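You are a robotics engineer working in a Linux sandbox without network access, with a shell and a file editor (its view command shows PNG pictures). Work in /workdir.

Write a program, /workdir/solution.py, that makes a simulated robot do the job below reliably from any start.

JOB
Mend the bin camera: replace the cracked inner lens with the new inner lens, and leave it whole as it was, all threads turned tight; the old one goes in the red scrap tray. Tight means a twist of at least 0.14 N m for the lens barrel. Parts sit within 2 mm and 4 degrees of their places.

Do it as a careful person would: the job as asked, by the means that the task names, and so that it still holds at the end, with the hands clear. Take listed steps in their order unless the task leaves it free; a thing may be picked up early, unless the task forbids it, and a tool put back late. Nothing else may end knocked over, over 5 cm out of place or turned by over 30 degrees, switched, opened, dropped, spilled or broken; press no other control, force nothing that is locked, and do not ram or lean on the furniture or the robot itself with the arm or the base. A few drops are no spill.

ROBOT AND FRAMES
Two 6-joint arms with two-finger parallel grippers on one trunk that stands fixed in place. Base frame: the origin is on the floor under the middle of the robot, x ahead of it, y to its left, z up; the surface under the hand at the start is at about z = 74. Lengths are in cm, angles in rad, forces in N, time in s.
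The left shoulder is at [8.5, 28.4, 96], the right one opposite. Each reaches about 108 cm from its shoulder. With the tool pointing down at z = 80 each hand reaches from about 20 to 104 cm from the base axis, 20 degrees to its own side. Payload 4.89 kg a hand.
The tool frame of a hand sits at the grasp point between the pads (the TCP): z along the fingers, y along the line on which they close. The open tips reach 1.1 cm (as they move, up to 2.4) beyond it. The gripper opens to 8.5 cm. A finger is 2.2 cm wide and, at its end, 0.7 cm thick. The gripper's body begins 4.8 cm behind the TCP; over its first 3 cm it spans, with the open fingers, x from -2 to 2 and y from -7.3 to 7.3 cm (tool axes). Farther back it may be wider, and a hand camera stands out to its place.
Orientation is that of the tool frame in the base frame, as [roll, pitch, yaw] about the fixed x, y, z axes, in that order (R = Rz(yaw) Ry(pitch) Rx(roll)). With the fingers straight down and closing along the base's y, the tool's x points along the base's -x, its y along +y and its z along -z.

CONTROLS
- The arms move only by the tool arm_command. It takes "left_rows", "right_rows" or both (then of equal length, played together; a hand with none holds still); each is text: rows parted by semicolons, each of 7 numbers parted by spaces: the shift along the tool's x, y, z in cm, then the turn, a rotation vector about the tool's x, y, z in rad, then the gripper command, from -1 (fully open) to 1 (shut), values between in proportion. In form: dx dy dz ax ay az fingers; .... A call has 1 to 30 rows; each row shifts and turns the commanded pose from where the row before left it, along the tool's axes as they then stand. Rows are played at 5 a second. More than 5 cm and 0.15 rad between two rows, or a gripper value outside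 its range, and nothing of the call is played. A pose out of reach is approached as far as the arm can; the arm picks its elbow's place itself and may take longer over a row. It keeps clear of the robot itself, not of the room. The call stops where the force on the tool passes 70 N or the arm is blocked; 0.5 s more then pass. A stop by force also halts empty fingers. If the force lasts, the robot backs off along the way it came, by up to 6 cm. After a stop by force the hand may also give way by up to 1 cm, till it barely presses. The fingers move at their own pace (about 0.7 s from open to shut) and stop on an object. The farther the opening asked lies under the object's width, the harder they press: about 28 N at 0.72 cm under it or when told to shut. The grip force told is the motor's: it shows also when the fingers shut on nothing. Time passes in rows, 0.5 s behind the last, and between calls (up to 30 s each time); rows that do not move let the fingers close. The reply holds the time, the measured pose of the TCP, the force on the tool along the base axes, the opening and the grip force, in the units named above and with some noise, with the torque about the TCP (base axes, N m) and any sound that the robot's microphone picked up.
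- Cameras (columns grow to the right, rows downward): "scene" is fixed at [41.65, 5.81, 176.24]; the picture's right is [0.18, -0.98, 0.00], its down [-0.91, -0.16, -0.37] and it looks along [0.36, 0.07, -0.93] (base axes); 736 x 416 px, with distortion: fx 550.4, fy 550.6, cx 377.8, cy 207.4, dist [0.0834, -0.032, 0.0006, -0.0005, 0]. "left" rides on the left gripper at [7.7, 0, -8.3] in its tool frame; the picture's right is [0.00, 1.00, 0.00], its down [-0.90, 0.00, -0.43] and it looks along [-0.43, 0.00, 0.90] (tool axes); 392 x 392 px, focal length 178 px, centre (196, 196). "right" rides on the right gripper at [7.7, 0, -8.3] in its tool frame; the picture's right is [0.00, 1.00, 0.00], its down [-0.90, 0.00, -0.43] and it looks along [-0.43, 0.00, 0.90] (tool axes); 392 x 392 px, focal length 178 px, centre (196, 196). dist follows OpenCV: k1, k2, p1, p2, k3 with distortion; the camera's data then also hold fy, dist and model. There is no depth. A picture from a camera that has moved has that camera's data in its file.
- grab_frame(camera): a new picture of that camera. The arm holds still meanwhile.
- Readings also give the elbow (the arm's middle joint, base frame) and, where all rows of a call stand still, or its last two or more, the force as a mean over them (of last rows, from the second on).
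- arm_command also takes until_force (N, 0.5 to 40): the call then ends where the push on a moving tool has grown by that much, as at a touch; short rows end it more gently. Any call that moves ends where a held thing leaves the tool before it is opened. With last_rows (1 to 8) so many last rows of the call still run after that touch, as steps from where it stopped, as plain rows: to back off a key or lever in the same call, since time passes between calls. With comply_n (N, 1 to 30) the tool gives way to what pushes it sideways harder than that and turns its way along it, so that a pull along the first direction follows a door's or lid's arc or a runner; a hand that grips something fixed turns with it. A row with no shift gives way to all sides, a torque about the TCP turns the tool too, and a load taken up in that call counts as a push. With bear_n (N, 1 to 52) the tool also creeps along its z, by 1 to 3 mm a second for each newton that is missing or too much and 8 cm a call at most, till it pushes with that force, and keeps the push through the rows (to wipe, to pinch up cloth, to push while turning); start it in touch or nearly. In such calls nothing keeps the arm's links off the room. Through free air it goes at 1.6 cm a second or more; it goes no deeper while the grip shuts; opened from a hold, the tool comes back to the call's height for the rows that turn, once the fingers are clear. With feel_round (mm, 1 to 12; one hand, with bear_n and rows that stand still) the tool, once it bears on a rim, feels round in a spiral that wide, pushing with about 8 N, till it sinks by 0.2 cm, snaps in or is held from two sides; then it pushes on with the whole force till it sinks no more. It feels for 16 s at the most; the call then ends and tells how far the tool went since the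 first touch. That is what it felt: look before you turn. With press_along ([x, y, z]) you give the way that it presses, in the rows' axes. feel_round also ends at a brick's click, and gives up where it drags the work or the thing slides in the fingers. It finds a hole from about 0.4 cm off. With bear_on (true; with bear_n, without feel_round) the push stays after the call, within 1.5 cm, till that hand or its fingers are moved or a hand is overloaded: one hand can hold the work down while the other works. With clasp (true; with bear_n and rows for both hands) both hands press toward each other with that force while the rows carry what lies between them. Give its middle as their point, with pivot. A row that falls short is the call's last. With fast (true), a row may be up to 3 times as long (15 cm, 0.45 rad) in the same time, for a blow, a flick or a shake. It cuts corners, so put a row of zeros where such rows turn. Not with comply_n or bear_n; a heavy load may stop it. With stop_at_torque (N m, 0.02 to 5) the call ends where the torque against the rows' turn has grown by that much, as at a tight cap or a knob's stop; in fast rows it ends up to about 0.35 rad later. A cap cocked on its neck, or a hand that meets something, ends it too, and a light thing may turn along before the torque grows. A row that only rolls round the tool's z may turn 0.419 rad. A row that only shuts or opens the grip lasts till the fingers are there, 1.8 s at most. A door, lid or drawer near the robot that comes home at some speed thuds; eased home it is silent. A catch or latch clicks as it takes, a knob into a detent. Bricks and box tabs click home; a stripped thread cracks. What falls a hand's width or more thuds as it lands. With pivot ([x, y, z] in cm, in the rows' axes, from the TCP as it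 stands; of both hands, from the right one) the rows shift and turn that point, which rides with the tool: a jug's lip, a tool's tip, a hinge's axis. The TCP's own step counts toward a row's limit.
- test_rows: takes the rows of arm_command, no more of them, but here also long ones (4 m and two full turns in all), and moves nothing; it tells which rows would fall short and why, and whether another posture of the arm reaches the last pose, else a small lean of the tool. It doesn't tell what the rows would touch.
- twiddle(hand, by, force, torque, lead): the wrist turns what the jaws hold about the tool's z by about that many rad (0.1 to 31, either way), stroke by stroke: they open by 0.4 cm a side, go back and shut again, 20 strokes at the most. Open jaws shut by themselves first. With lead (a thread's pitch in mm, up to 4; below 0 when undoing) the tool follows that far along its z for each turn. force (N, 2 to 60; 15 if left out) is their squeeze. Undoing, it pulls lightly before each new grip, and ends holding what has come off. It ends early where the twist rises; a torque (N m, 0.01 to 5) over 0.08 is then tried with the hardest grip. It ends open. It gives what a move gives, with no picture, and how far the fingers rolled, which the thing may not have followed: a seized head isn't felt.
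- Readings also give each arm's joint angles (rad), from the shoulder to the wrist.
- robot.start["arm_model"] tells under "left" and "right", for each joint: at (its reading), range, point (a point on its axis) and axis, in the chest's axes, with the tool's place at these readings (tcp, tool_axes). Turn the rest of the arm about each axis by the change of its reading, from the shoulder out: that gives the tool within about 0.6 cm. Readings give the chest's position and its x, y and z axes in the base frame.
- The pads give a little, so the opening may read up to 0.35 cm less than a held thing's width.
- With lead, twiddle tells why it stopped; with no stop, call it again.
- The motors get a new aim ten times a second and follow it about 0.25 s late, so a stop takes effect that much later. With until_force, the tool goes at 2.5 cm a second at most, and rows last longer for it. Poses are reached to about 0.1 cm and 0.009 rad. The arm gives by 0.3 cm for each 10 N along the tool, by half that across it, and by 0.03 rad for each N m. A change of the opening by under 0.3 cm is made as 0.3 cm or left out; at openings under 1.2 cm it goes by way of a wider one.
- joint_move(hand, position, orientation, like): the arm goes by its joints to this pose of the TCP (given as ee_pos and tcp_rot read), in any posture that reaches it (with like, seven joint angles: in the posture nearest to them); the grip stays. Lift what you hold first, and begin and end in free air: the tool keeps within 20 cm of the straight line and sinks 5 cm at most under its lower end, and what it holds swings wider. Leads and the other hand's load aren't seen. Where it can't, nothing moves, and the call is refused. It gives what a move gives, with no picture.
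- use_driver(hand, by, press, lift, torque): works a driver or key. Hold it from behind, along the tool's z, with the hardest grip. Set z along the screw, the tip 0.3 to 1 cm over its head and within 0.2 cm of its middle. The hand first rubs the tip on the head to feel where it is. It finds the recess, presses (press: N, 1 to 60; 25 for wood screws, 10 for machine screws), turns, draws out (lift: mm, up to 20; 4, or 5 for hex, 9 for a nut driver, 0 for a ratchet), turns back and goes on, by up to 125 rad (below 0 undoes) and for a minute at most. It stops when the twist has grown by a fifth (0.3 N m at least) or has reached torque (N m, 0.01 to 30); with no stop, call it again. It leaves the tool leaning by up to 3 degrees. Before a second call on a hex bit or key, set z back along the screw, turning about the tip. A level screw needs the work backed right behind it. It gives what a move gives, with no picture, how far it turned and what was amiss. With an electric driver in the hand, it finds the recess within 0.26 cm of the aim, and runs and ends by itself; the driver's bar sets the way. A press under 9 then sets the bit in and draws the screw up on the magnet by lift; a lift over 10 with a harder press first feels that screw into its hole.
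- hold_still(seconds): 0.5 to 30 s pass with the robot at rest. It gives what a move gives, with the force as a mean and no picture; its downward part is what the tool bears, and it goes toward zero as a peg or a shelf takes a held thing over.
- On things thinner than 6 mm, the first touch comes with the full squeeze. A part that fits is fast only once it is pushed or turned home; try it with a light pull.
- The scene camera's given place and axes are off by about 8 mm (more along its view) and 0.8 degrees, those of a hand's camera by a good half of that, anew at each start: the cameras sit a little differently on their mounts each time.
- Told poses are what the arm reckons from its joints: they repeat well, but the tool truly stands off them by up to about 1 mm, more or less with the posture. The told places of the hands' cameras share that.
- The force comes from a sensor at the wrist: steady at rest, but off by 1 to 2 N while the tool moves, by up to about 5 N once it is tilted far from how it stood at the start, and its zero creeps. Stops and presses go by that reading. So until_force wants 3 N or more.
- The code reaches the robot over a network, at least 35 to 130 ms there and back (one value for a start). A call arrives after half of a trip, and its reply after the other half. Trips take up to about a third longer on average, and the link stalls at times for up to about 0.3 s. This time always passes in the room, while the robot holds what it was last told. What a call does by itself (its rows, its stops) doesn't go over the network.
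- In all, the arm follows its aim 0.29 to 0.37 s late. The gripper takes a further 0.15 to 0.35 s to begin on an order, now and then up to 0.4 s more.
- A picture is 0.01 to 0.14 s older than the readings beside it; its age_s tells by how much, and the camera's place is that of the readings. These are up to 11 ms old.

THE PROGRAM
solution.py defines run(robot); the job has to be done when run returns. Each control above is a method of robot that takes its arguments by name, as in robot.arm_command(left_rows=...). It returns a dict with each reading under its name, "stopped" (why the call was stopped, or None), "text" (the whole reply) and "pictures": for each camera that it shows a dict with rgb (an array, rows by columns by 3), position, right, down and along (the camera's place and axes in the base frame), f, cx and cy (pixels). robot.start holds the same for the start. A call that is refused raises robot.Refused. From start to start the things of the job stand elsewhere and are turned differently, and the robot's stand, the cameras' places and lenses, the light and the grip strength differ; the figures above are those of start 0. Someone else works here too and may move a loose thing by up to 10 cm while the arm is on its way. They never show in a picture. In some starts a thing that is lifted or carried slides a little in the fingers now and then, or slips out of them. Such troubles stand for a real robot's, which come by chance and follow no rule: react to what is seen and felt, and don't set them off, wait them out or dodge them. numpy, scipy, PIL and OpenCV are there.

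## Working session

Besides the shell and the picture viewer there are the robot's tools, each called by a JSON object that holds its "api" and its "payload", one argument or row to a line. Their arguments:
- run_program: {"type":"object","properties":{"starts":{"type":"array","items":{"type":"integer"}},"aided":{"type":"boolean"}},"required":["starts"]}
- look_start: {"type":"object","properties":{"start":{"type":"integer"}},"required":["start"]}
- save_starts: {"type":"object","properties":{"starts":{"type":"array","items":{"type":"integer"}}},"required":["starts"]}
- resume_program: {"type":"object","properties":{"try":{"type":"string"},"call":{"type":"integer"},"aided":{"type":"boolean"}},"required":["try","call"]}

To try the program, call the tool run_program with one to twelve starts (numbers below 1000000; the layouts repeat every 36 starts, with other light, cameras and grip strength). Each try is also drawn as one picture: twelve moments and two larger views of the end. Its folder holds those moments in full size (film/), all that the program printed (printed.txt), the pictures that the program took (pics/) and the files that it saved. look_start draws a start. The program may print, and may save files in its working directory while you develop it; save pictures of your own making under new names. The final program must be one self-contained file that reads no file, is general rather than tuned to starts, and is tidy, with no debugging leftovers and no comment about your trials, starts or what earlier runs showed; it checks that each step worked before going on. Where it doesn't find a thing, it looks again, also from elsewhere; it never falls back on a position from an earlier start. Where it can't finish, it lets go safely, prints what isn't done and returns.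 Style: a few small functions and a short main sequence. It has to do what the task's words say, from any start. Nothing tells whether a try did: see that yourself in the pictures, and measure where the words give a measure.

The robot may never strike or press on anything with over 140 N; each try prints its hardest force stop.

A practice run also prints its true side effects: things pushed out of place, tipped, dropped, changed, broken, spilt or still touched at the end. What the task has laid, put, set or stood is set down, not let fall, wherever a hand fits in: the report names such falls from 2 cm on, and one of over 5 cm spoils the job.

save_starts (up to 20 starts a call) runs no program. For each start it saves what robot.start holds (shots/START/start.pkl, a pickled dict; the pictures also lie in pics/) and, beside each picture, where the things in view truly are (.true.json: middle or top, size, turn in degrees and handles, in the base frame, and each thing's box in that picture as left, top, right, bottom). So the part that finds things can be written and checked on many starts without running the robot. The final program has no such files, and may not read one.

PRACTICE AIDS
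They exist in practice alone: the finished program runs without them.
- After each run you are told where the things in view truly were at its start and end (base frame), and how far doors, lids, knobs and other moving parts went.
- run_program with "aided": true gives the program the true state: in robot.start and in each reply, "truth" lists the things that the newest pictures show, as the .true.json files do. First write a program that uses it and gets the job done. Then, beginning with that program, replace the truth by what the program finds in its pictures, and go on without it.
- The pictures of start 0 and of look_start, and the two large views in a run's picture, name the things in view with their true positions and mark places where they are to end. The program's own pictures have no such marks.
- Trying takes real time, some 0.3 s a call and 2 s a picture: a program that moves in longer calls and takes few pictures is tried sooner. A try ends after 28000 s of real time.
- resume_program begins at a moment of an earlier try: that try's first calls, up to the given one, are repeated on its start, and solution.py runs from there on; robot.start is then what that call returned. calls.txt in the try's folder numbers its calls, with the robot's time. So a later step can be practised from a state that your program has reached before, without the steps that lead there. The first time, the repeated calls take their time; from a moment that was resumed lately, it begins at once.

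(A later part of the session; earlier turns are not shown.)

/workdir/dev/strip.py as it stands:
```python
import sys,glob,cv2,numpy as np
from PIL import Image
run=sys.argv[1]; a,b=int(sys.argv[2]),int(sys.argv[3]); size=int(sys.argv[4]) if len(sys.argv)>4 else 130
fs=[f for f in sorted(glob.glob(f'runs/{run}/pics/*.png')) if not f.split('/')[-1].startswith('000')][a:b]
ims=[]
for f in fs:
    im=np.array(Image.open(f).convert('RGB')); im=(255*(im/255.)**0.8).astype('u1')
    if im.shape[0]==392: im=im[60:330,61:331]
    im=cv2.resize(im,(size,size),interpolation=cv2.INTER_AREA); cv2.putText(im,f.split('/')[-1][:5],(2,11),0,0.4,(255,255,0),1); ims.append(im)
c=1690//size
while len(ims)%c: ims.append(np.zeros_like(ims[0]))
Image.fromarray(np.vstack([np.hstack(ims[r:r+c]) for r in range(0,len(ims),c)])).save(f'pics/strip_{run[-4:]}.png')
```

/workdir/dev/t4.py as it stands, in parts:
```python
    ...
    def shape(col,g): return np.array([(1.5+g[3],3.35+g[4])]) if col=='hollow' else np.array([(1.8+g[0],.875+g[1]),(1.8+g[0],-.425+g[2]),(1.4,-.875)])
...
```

View /workdir/pics/strip_2018.png

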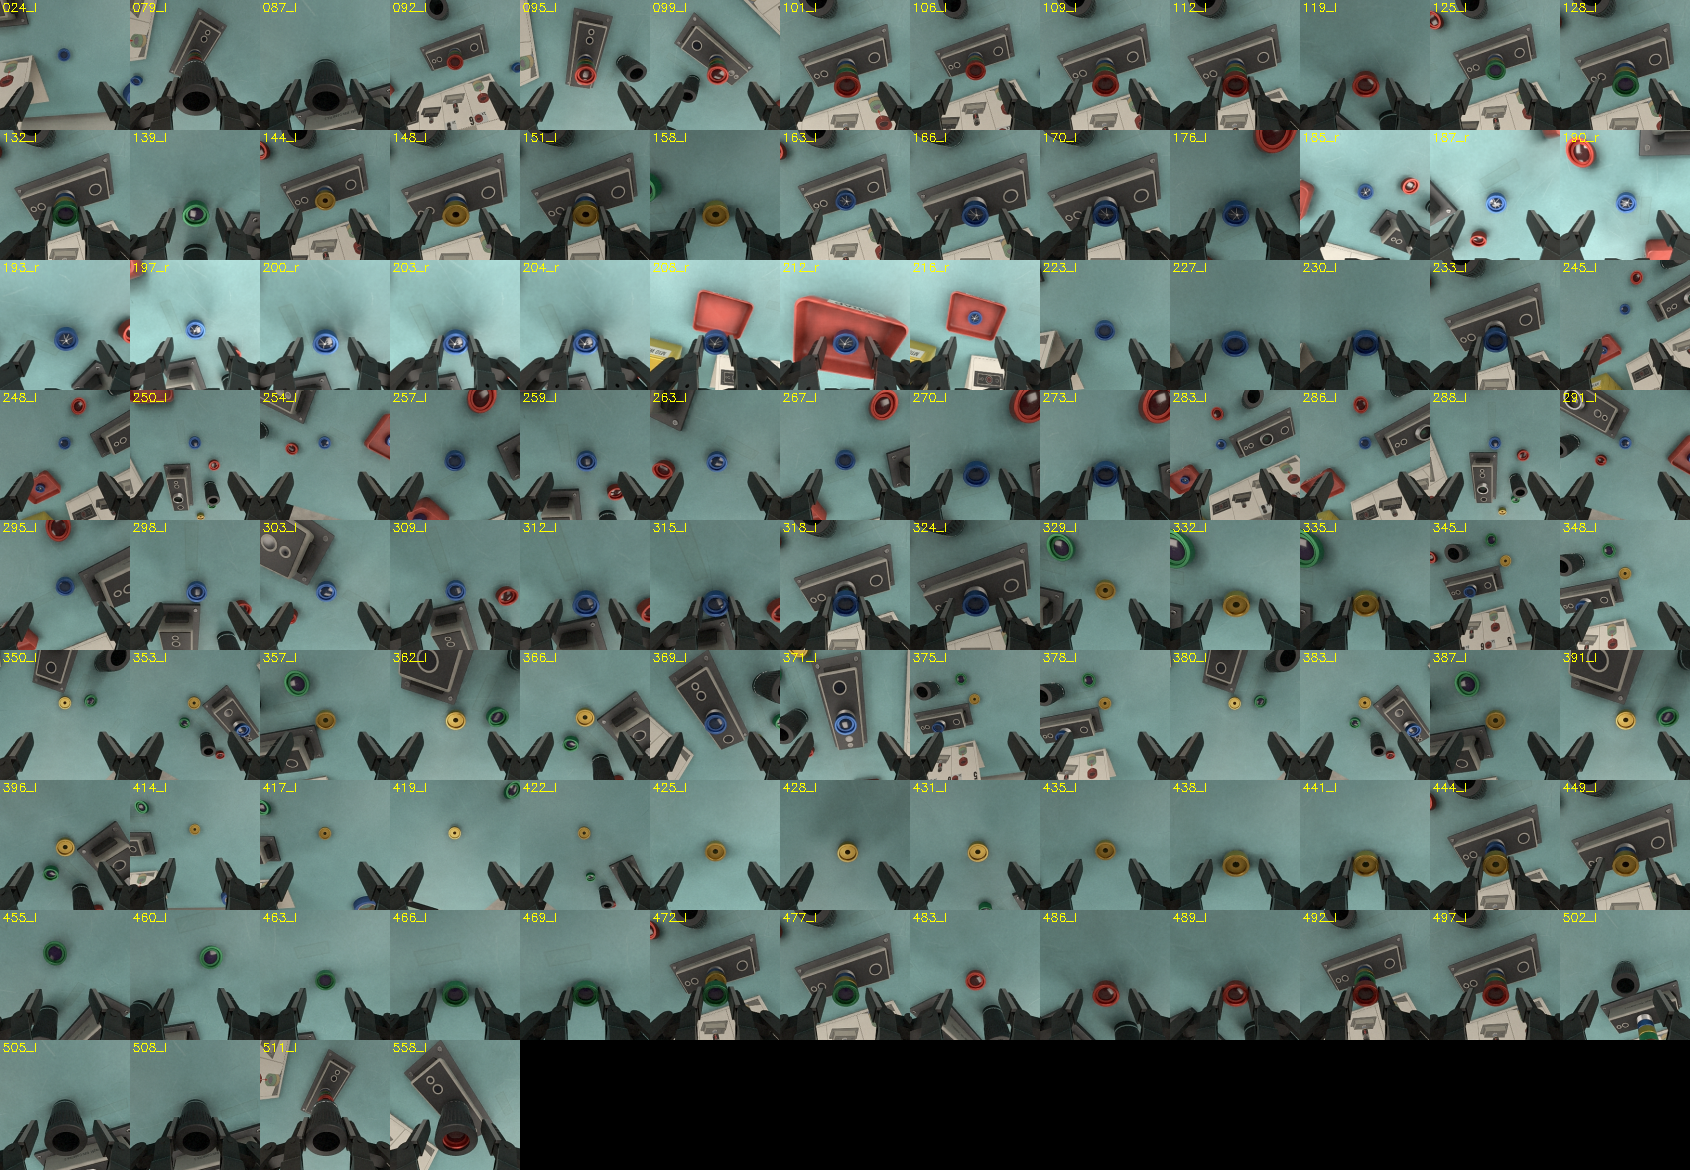

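View /workdir/pics/strip_2040.png

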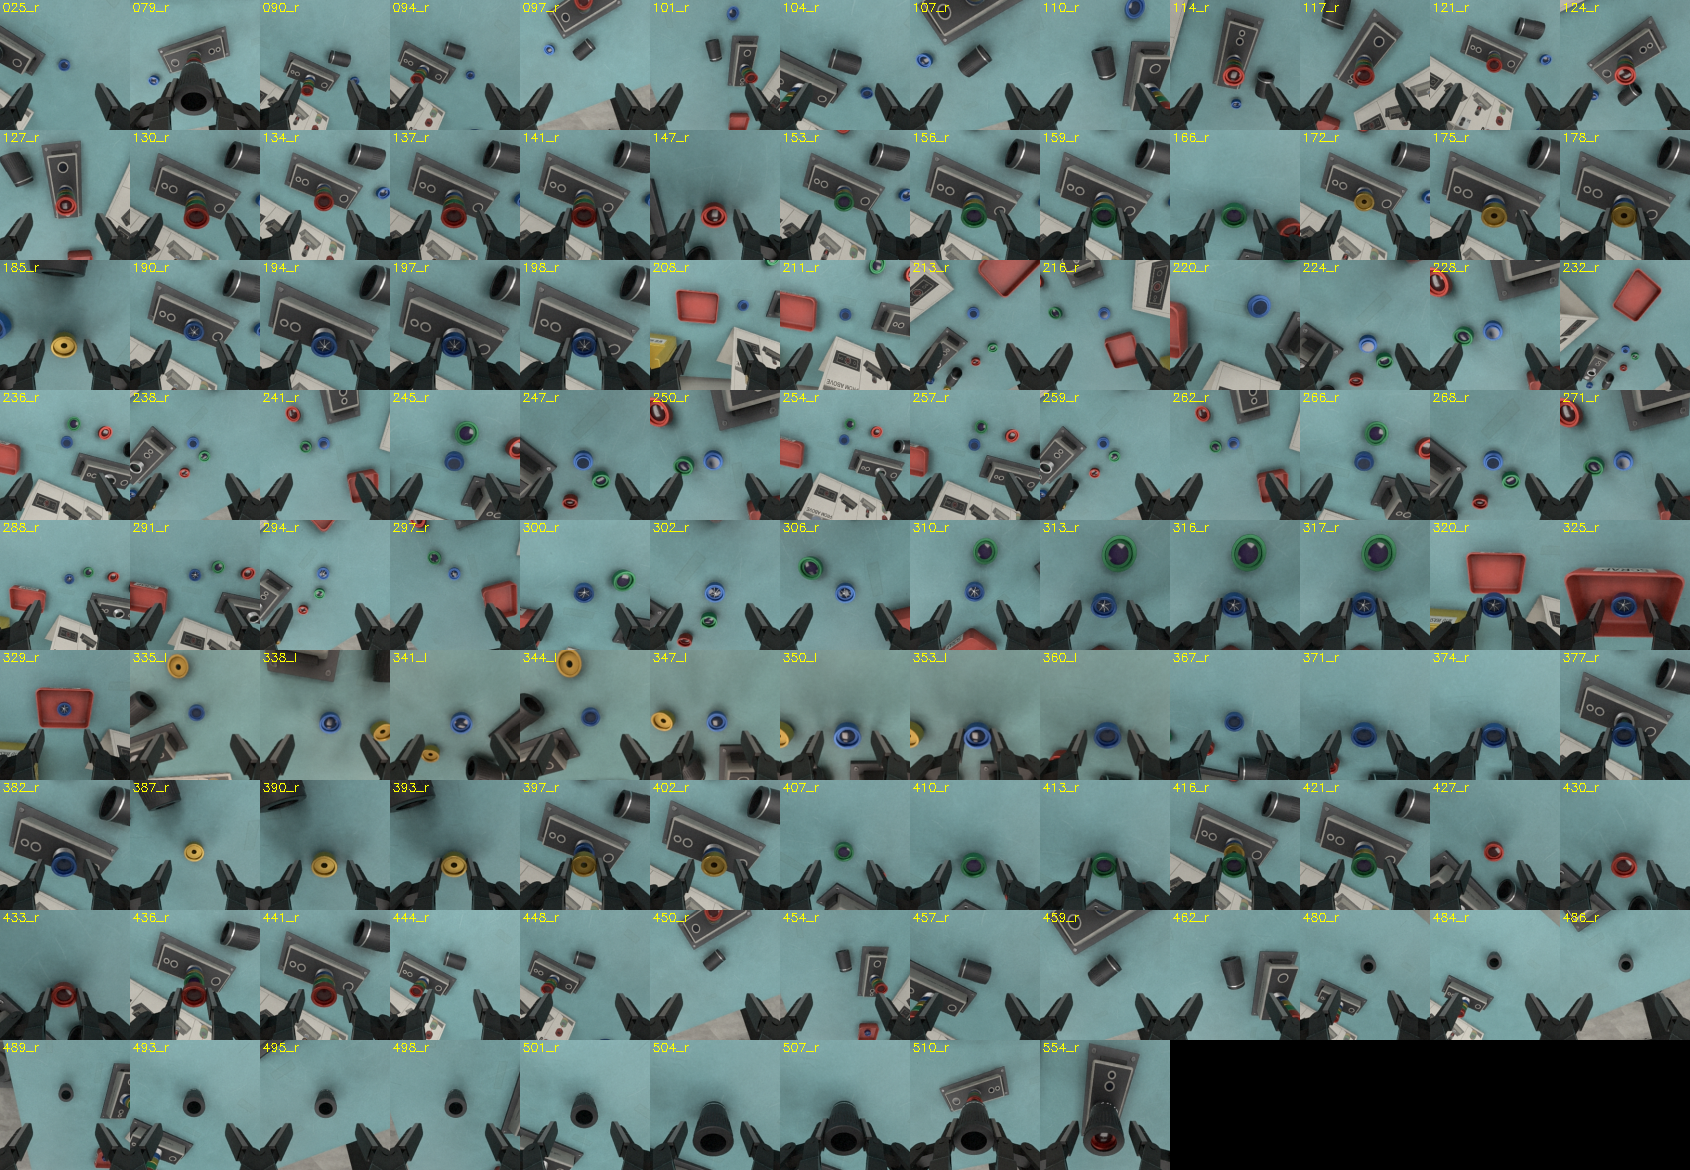

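View /workdir/pics/strip_2046.png

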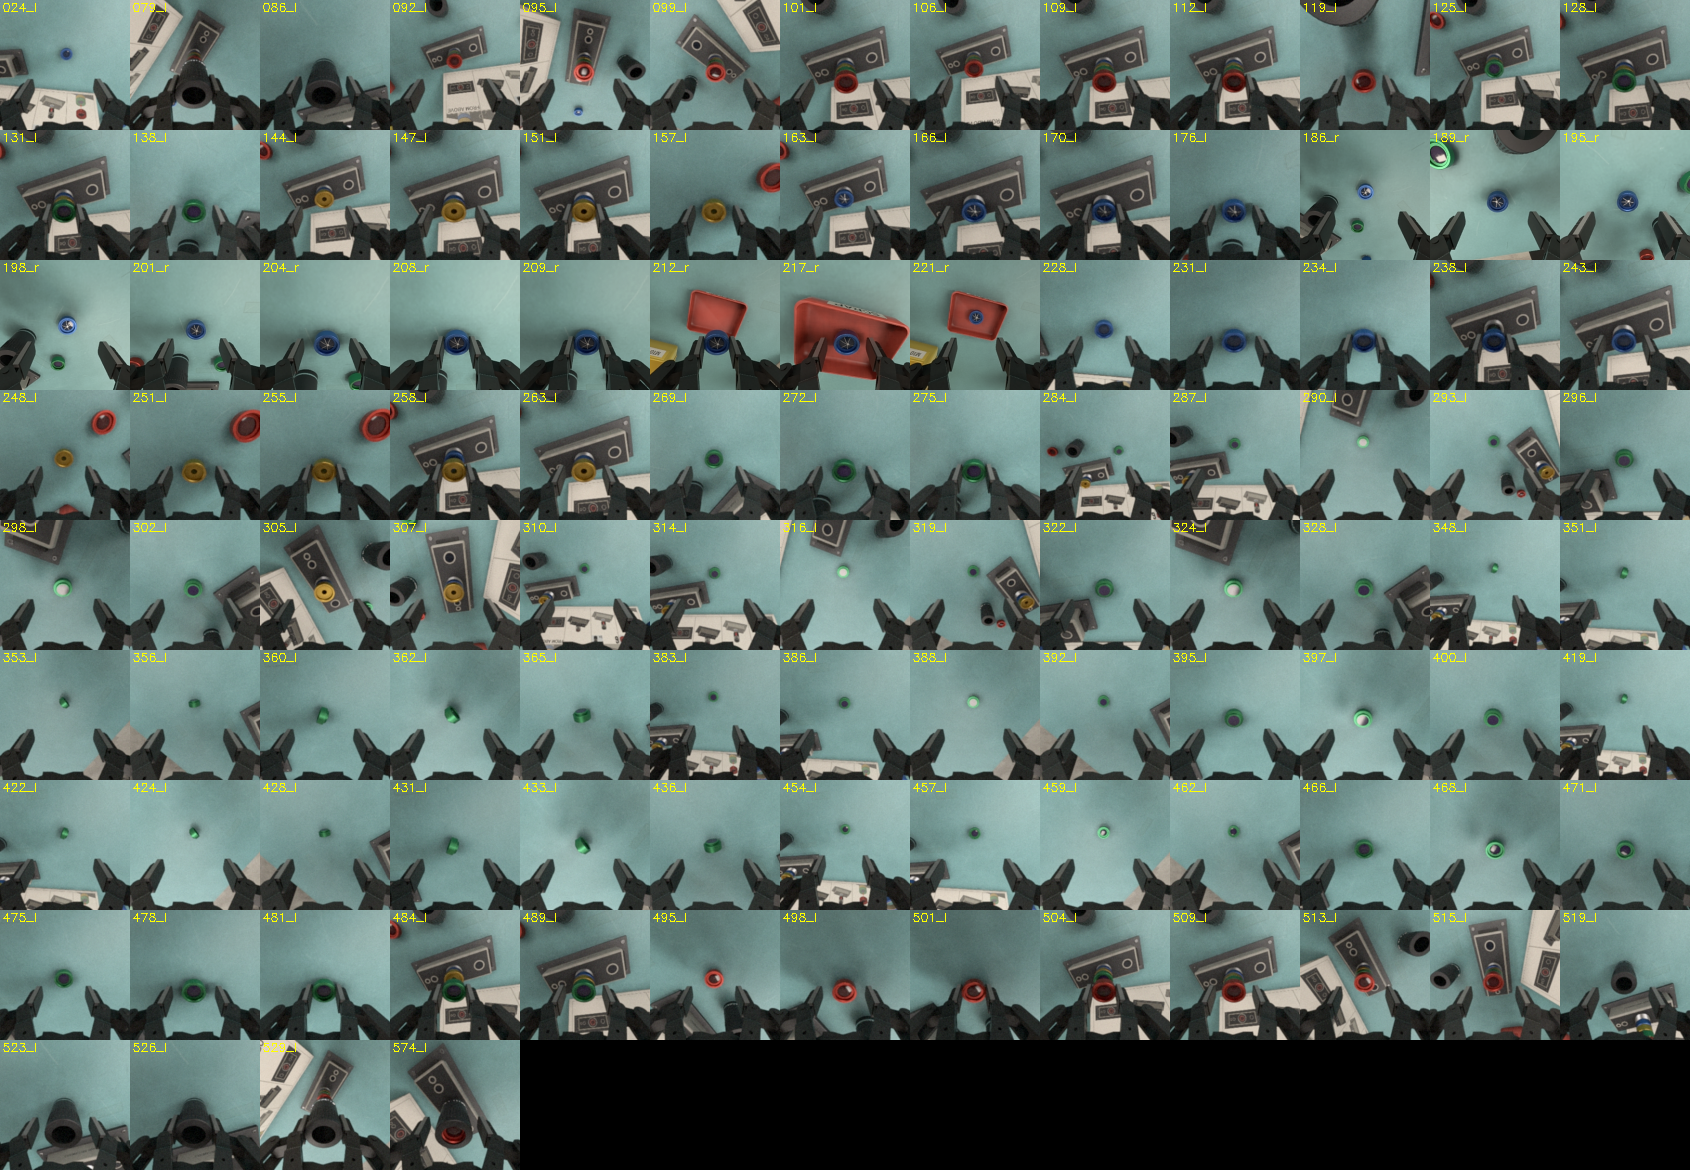

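View /workdir/pics/strip_2048.png

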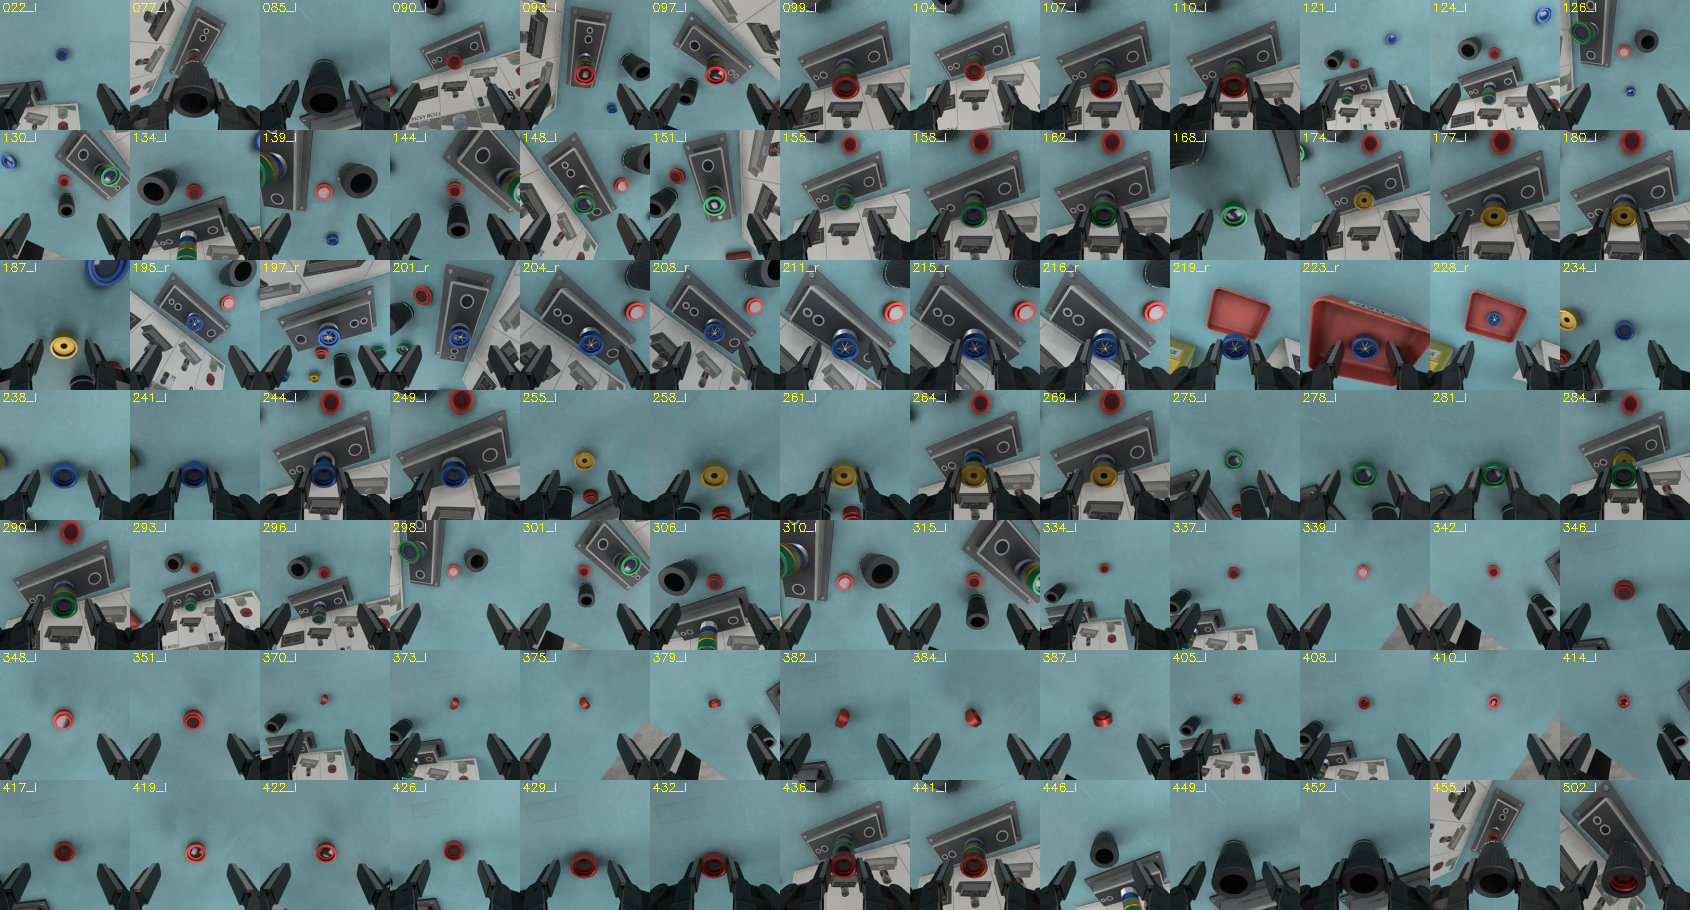

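```bash
cd /workdir && for r in 043_start2022 043_start2027 044_start2032 045_start2050; do python3 dev/strip.py $r 5 200 105; done; python3 - <<'E'
from PIL import Image
import numpy as np
ims=[np.array(Image.open(f'/workdir/pics/strip_{n}.png')) for n in (2022,2027,2032,2050)]
gap=np.full((8,ims[0].shape[1],3),255,'u1')
Image.fromarray(np.vstack([ims[0],gap,ims[1]])).save('/workdir/pics/a.png'); Image.fromarray(np.vstack([ims[2],gap,ims[3]])).save('/workdir/pics/b.png')
E
```

```text
(no output)
```

View /workdir/pics/a.png

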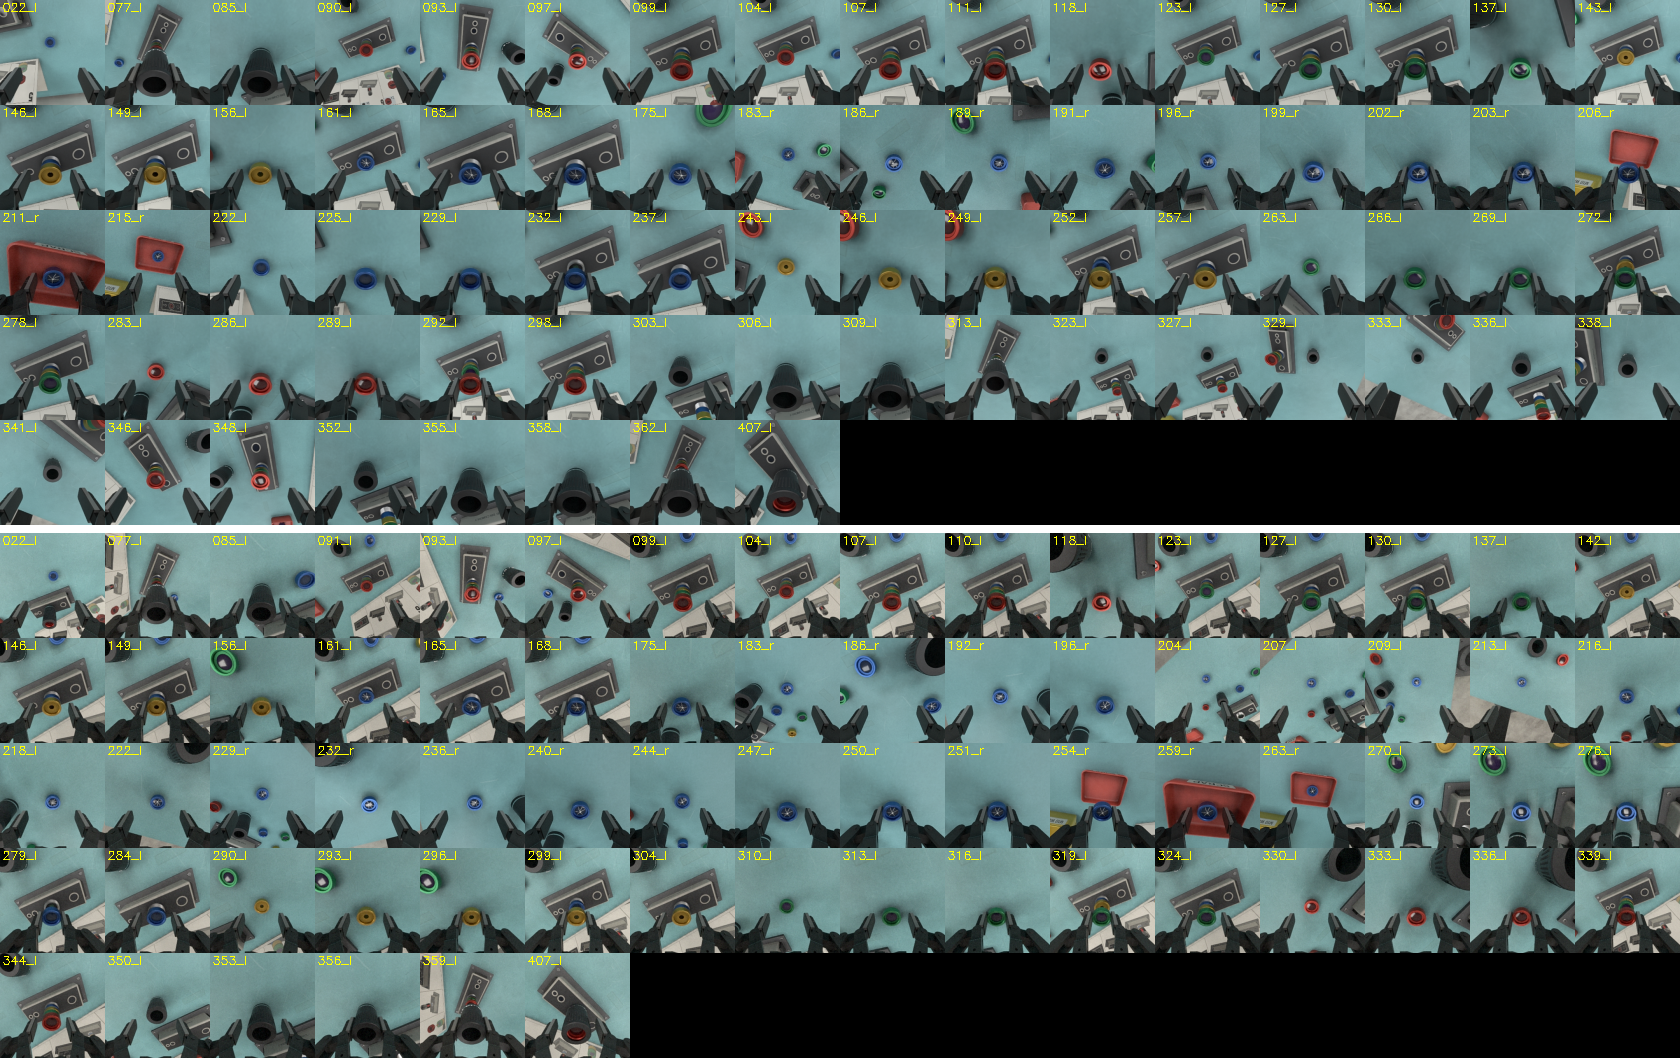

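View /workdir/pics/b.png

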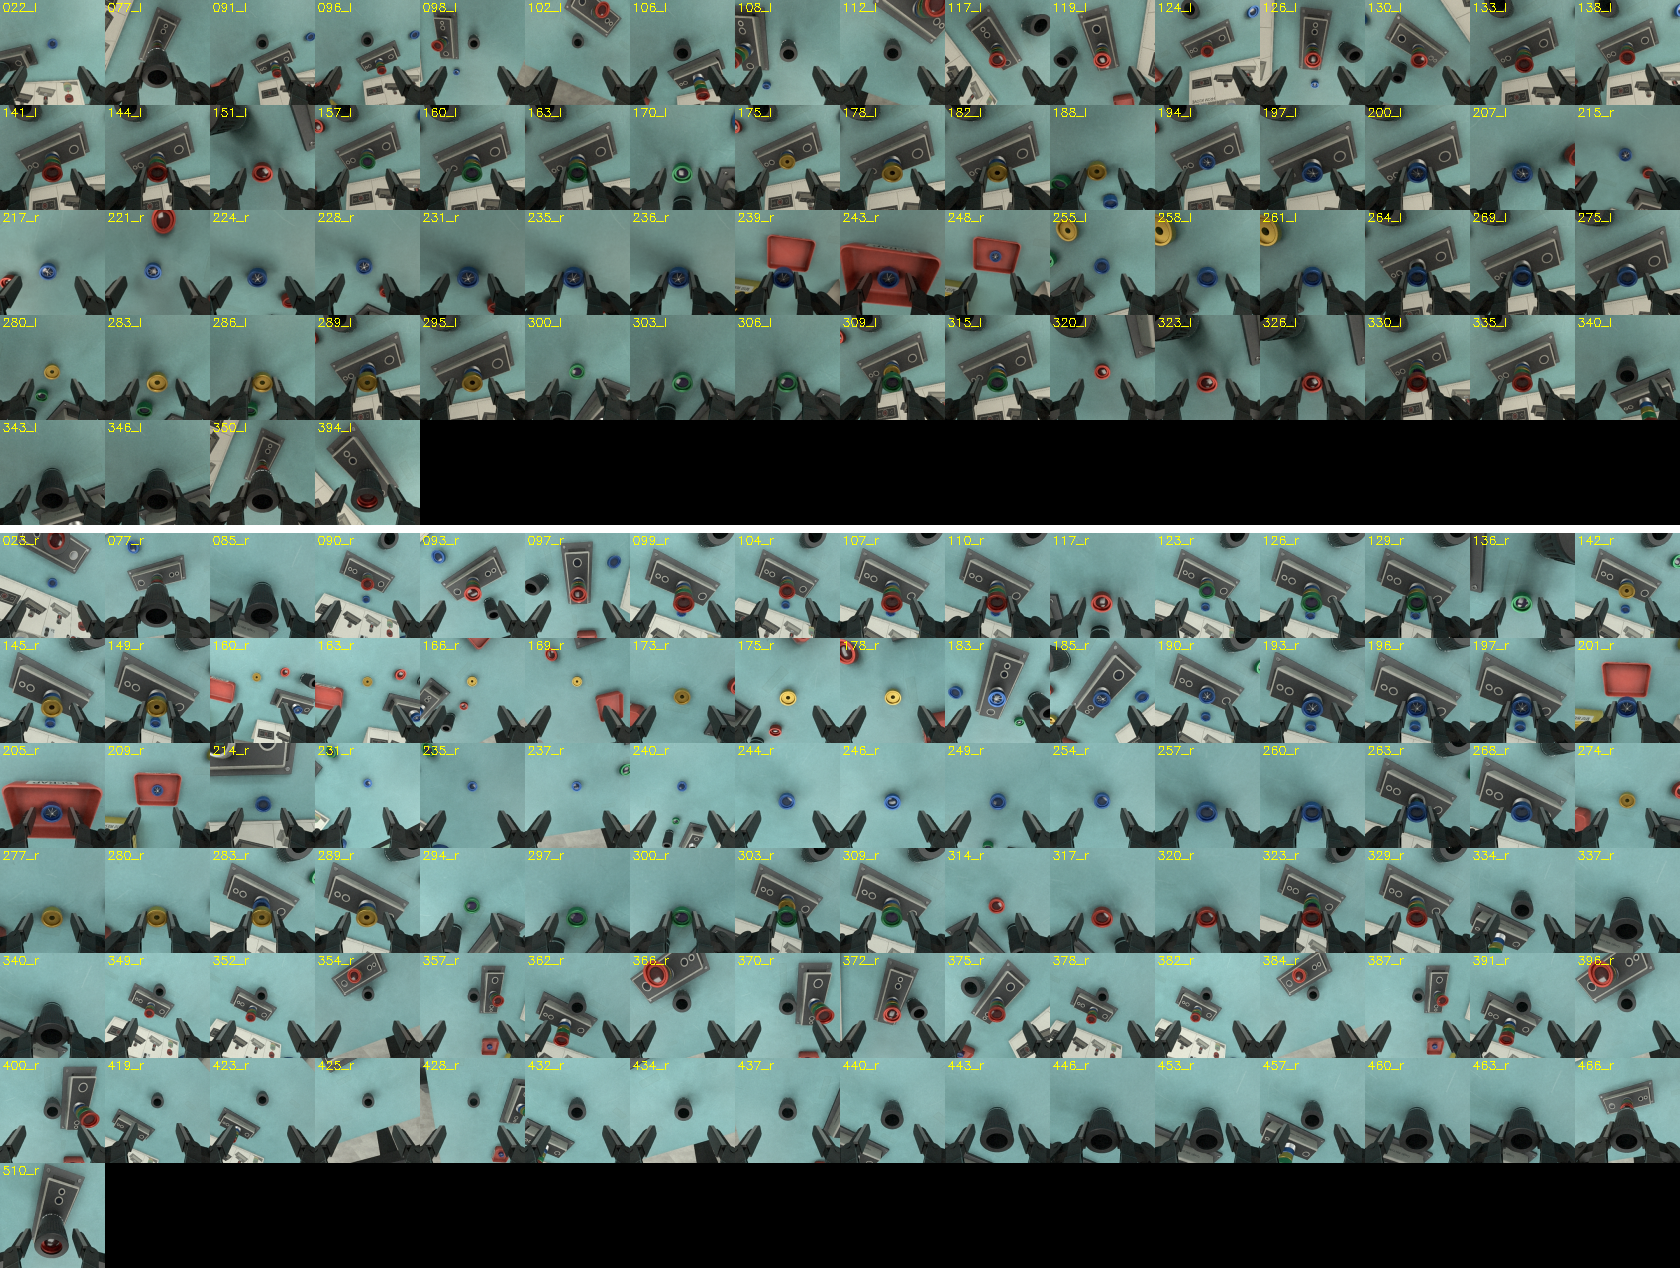

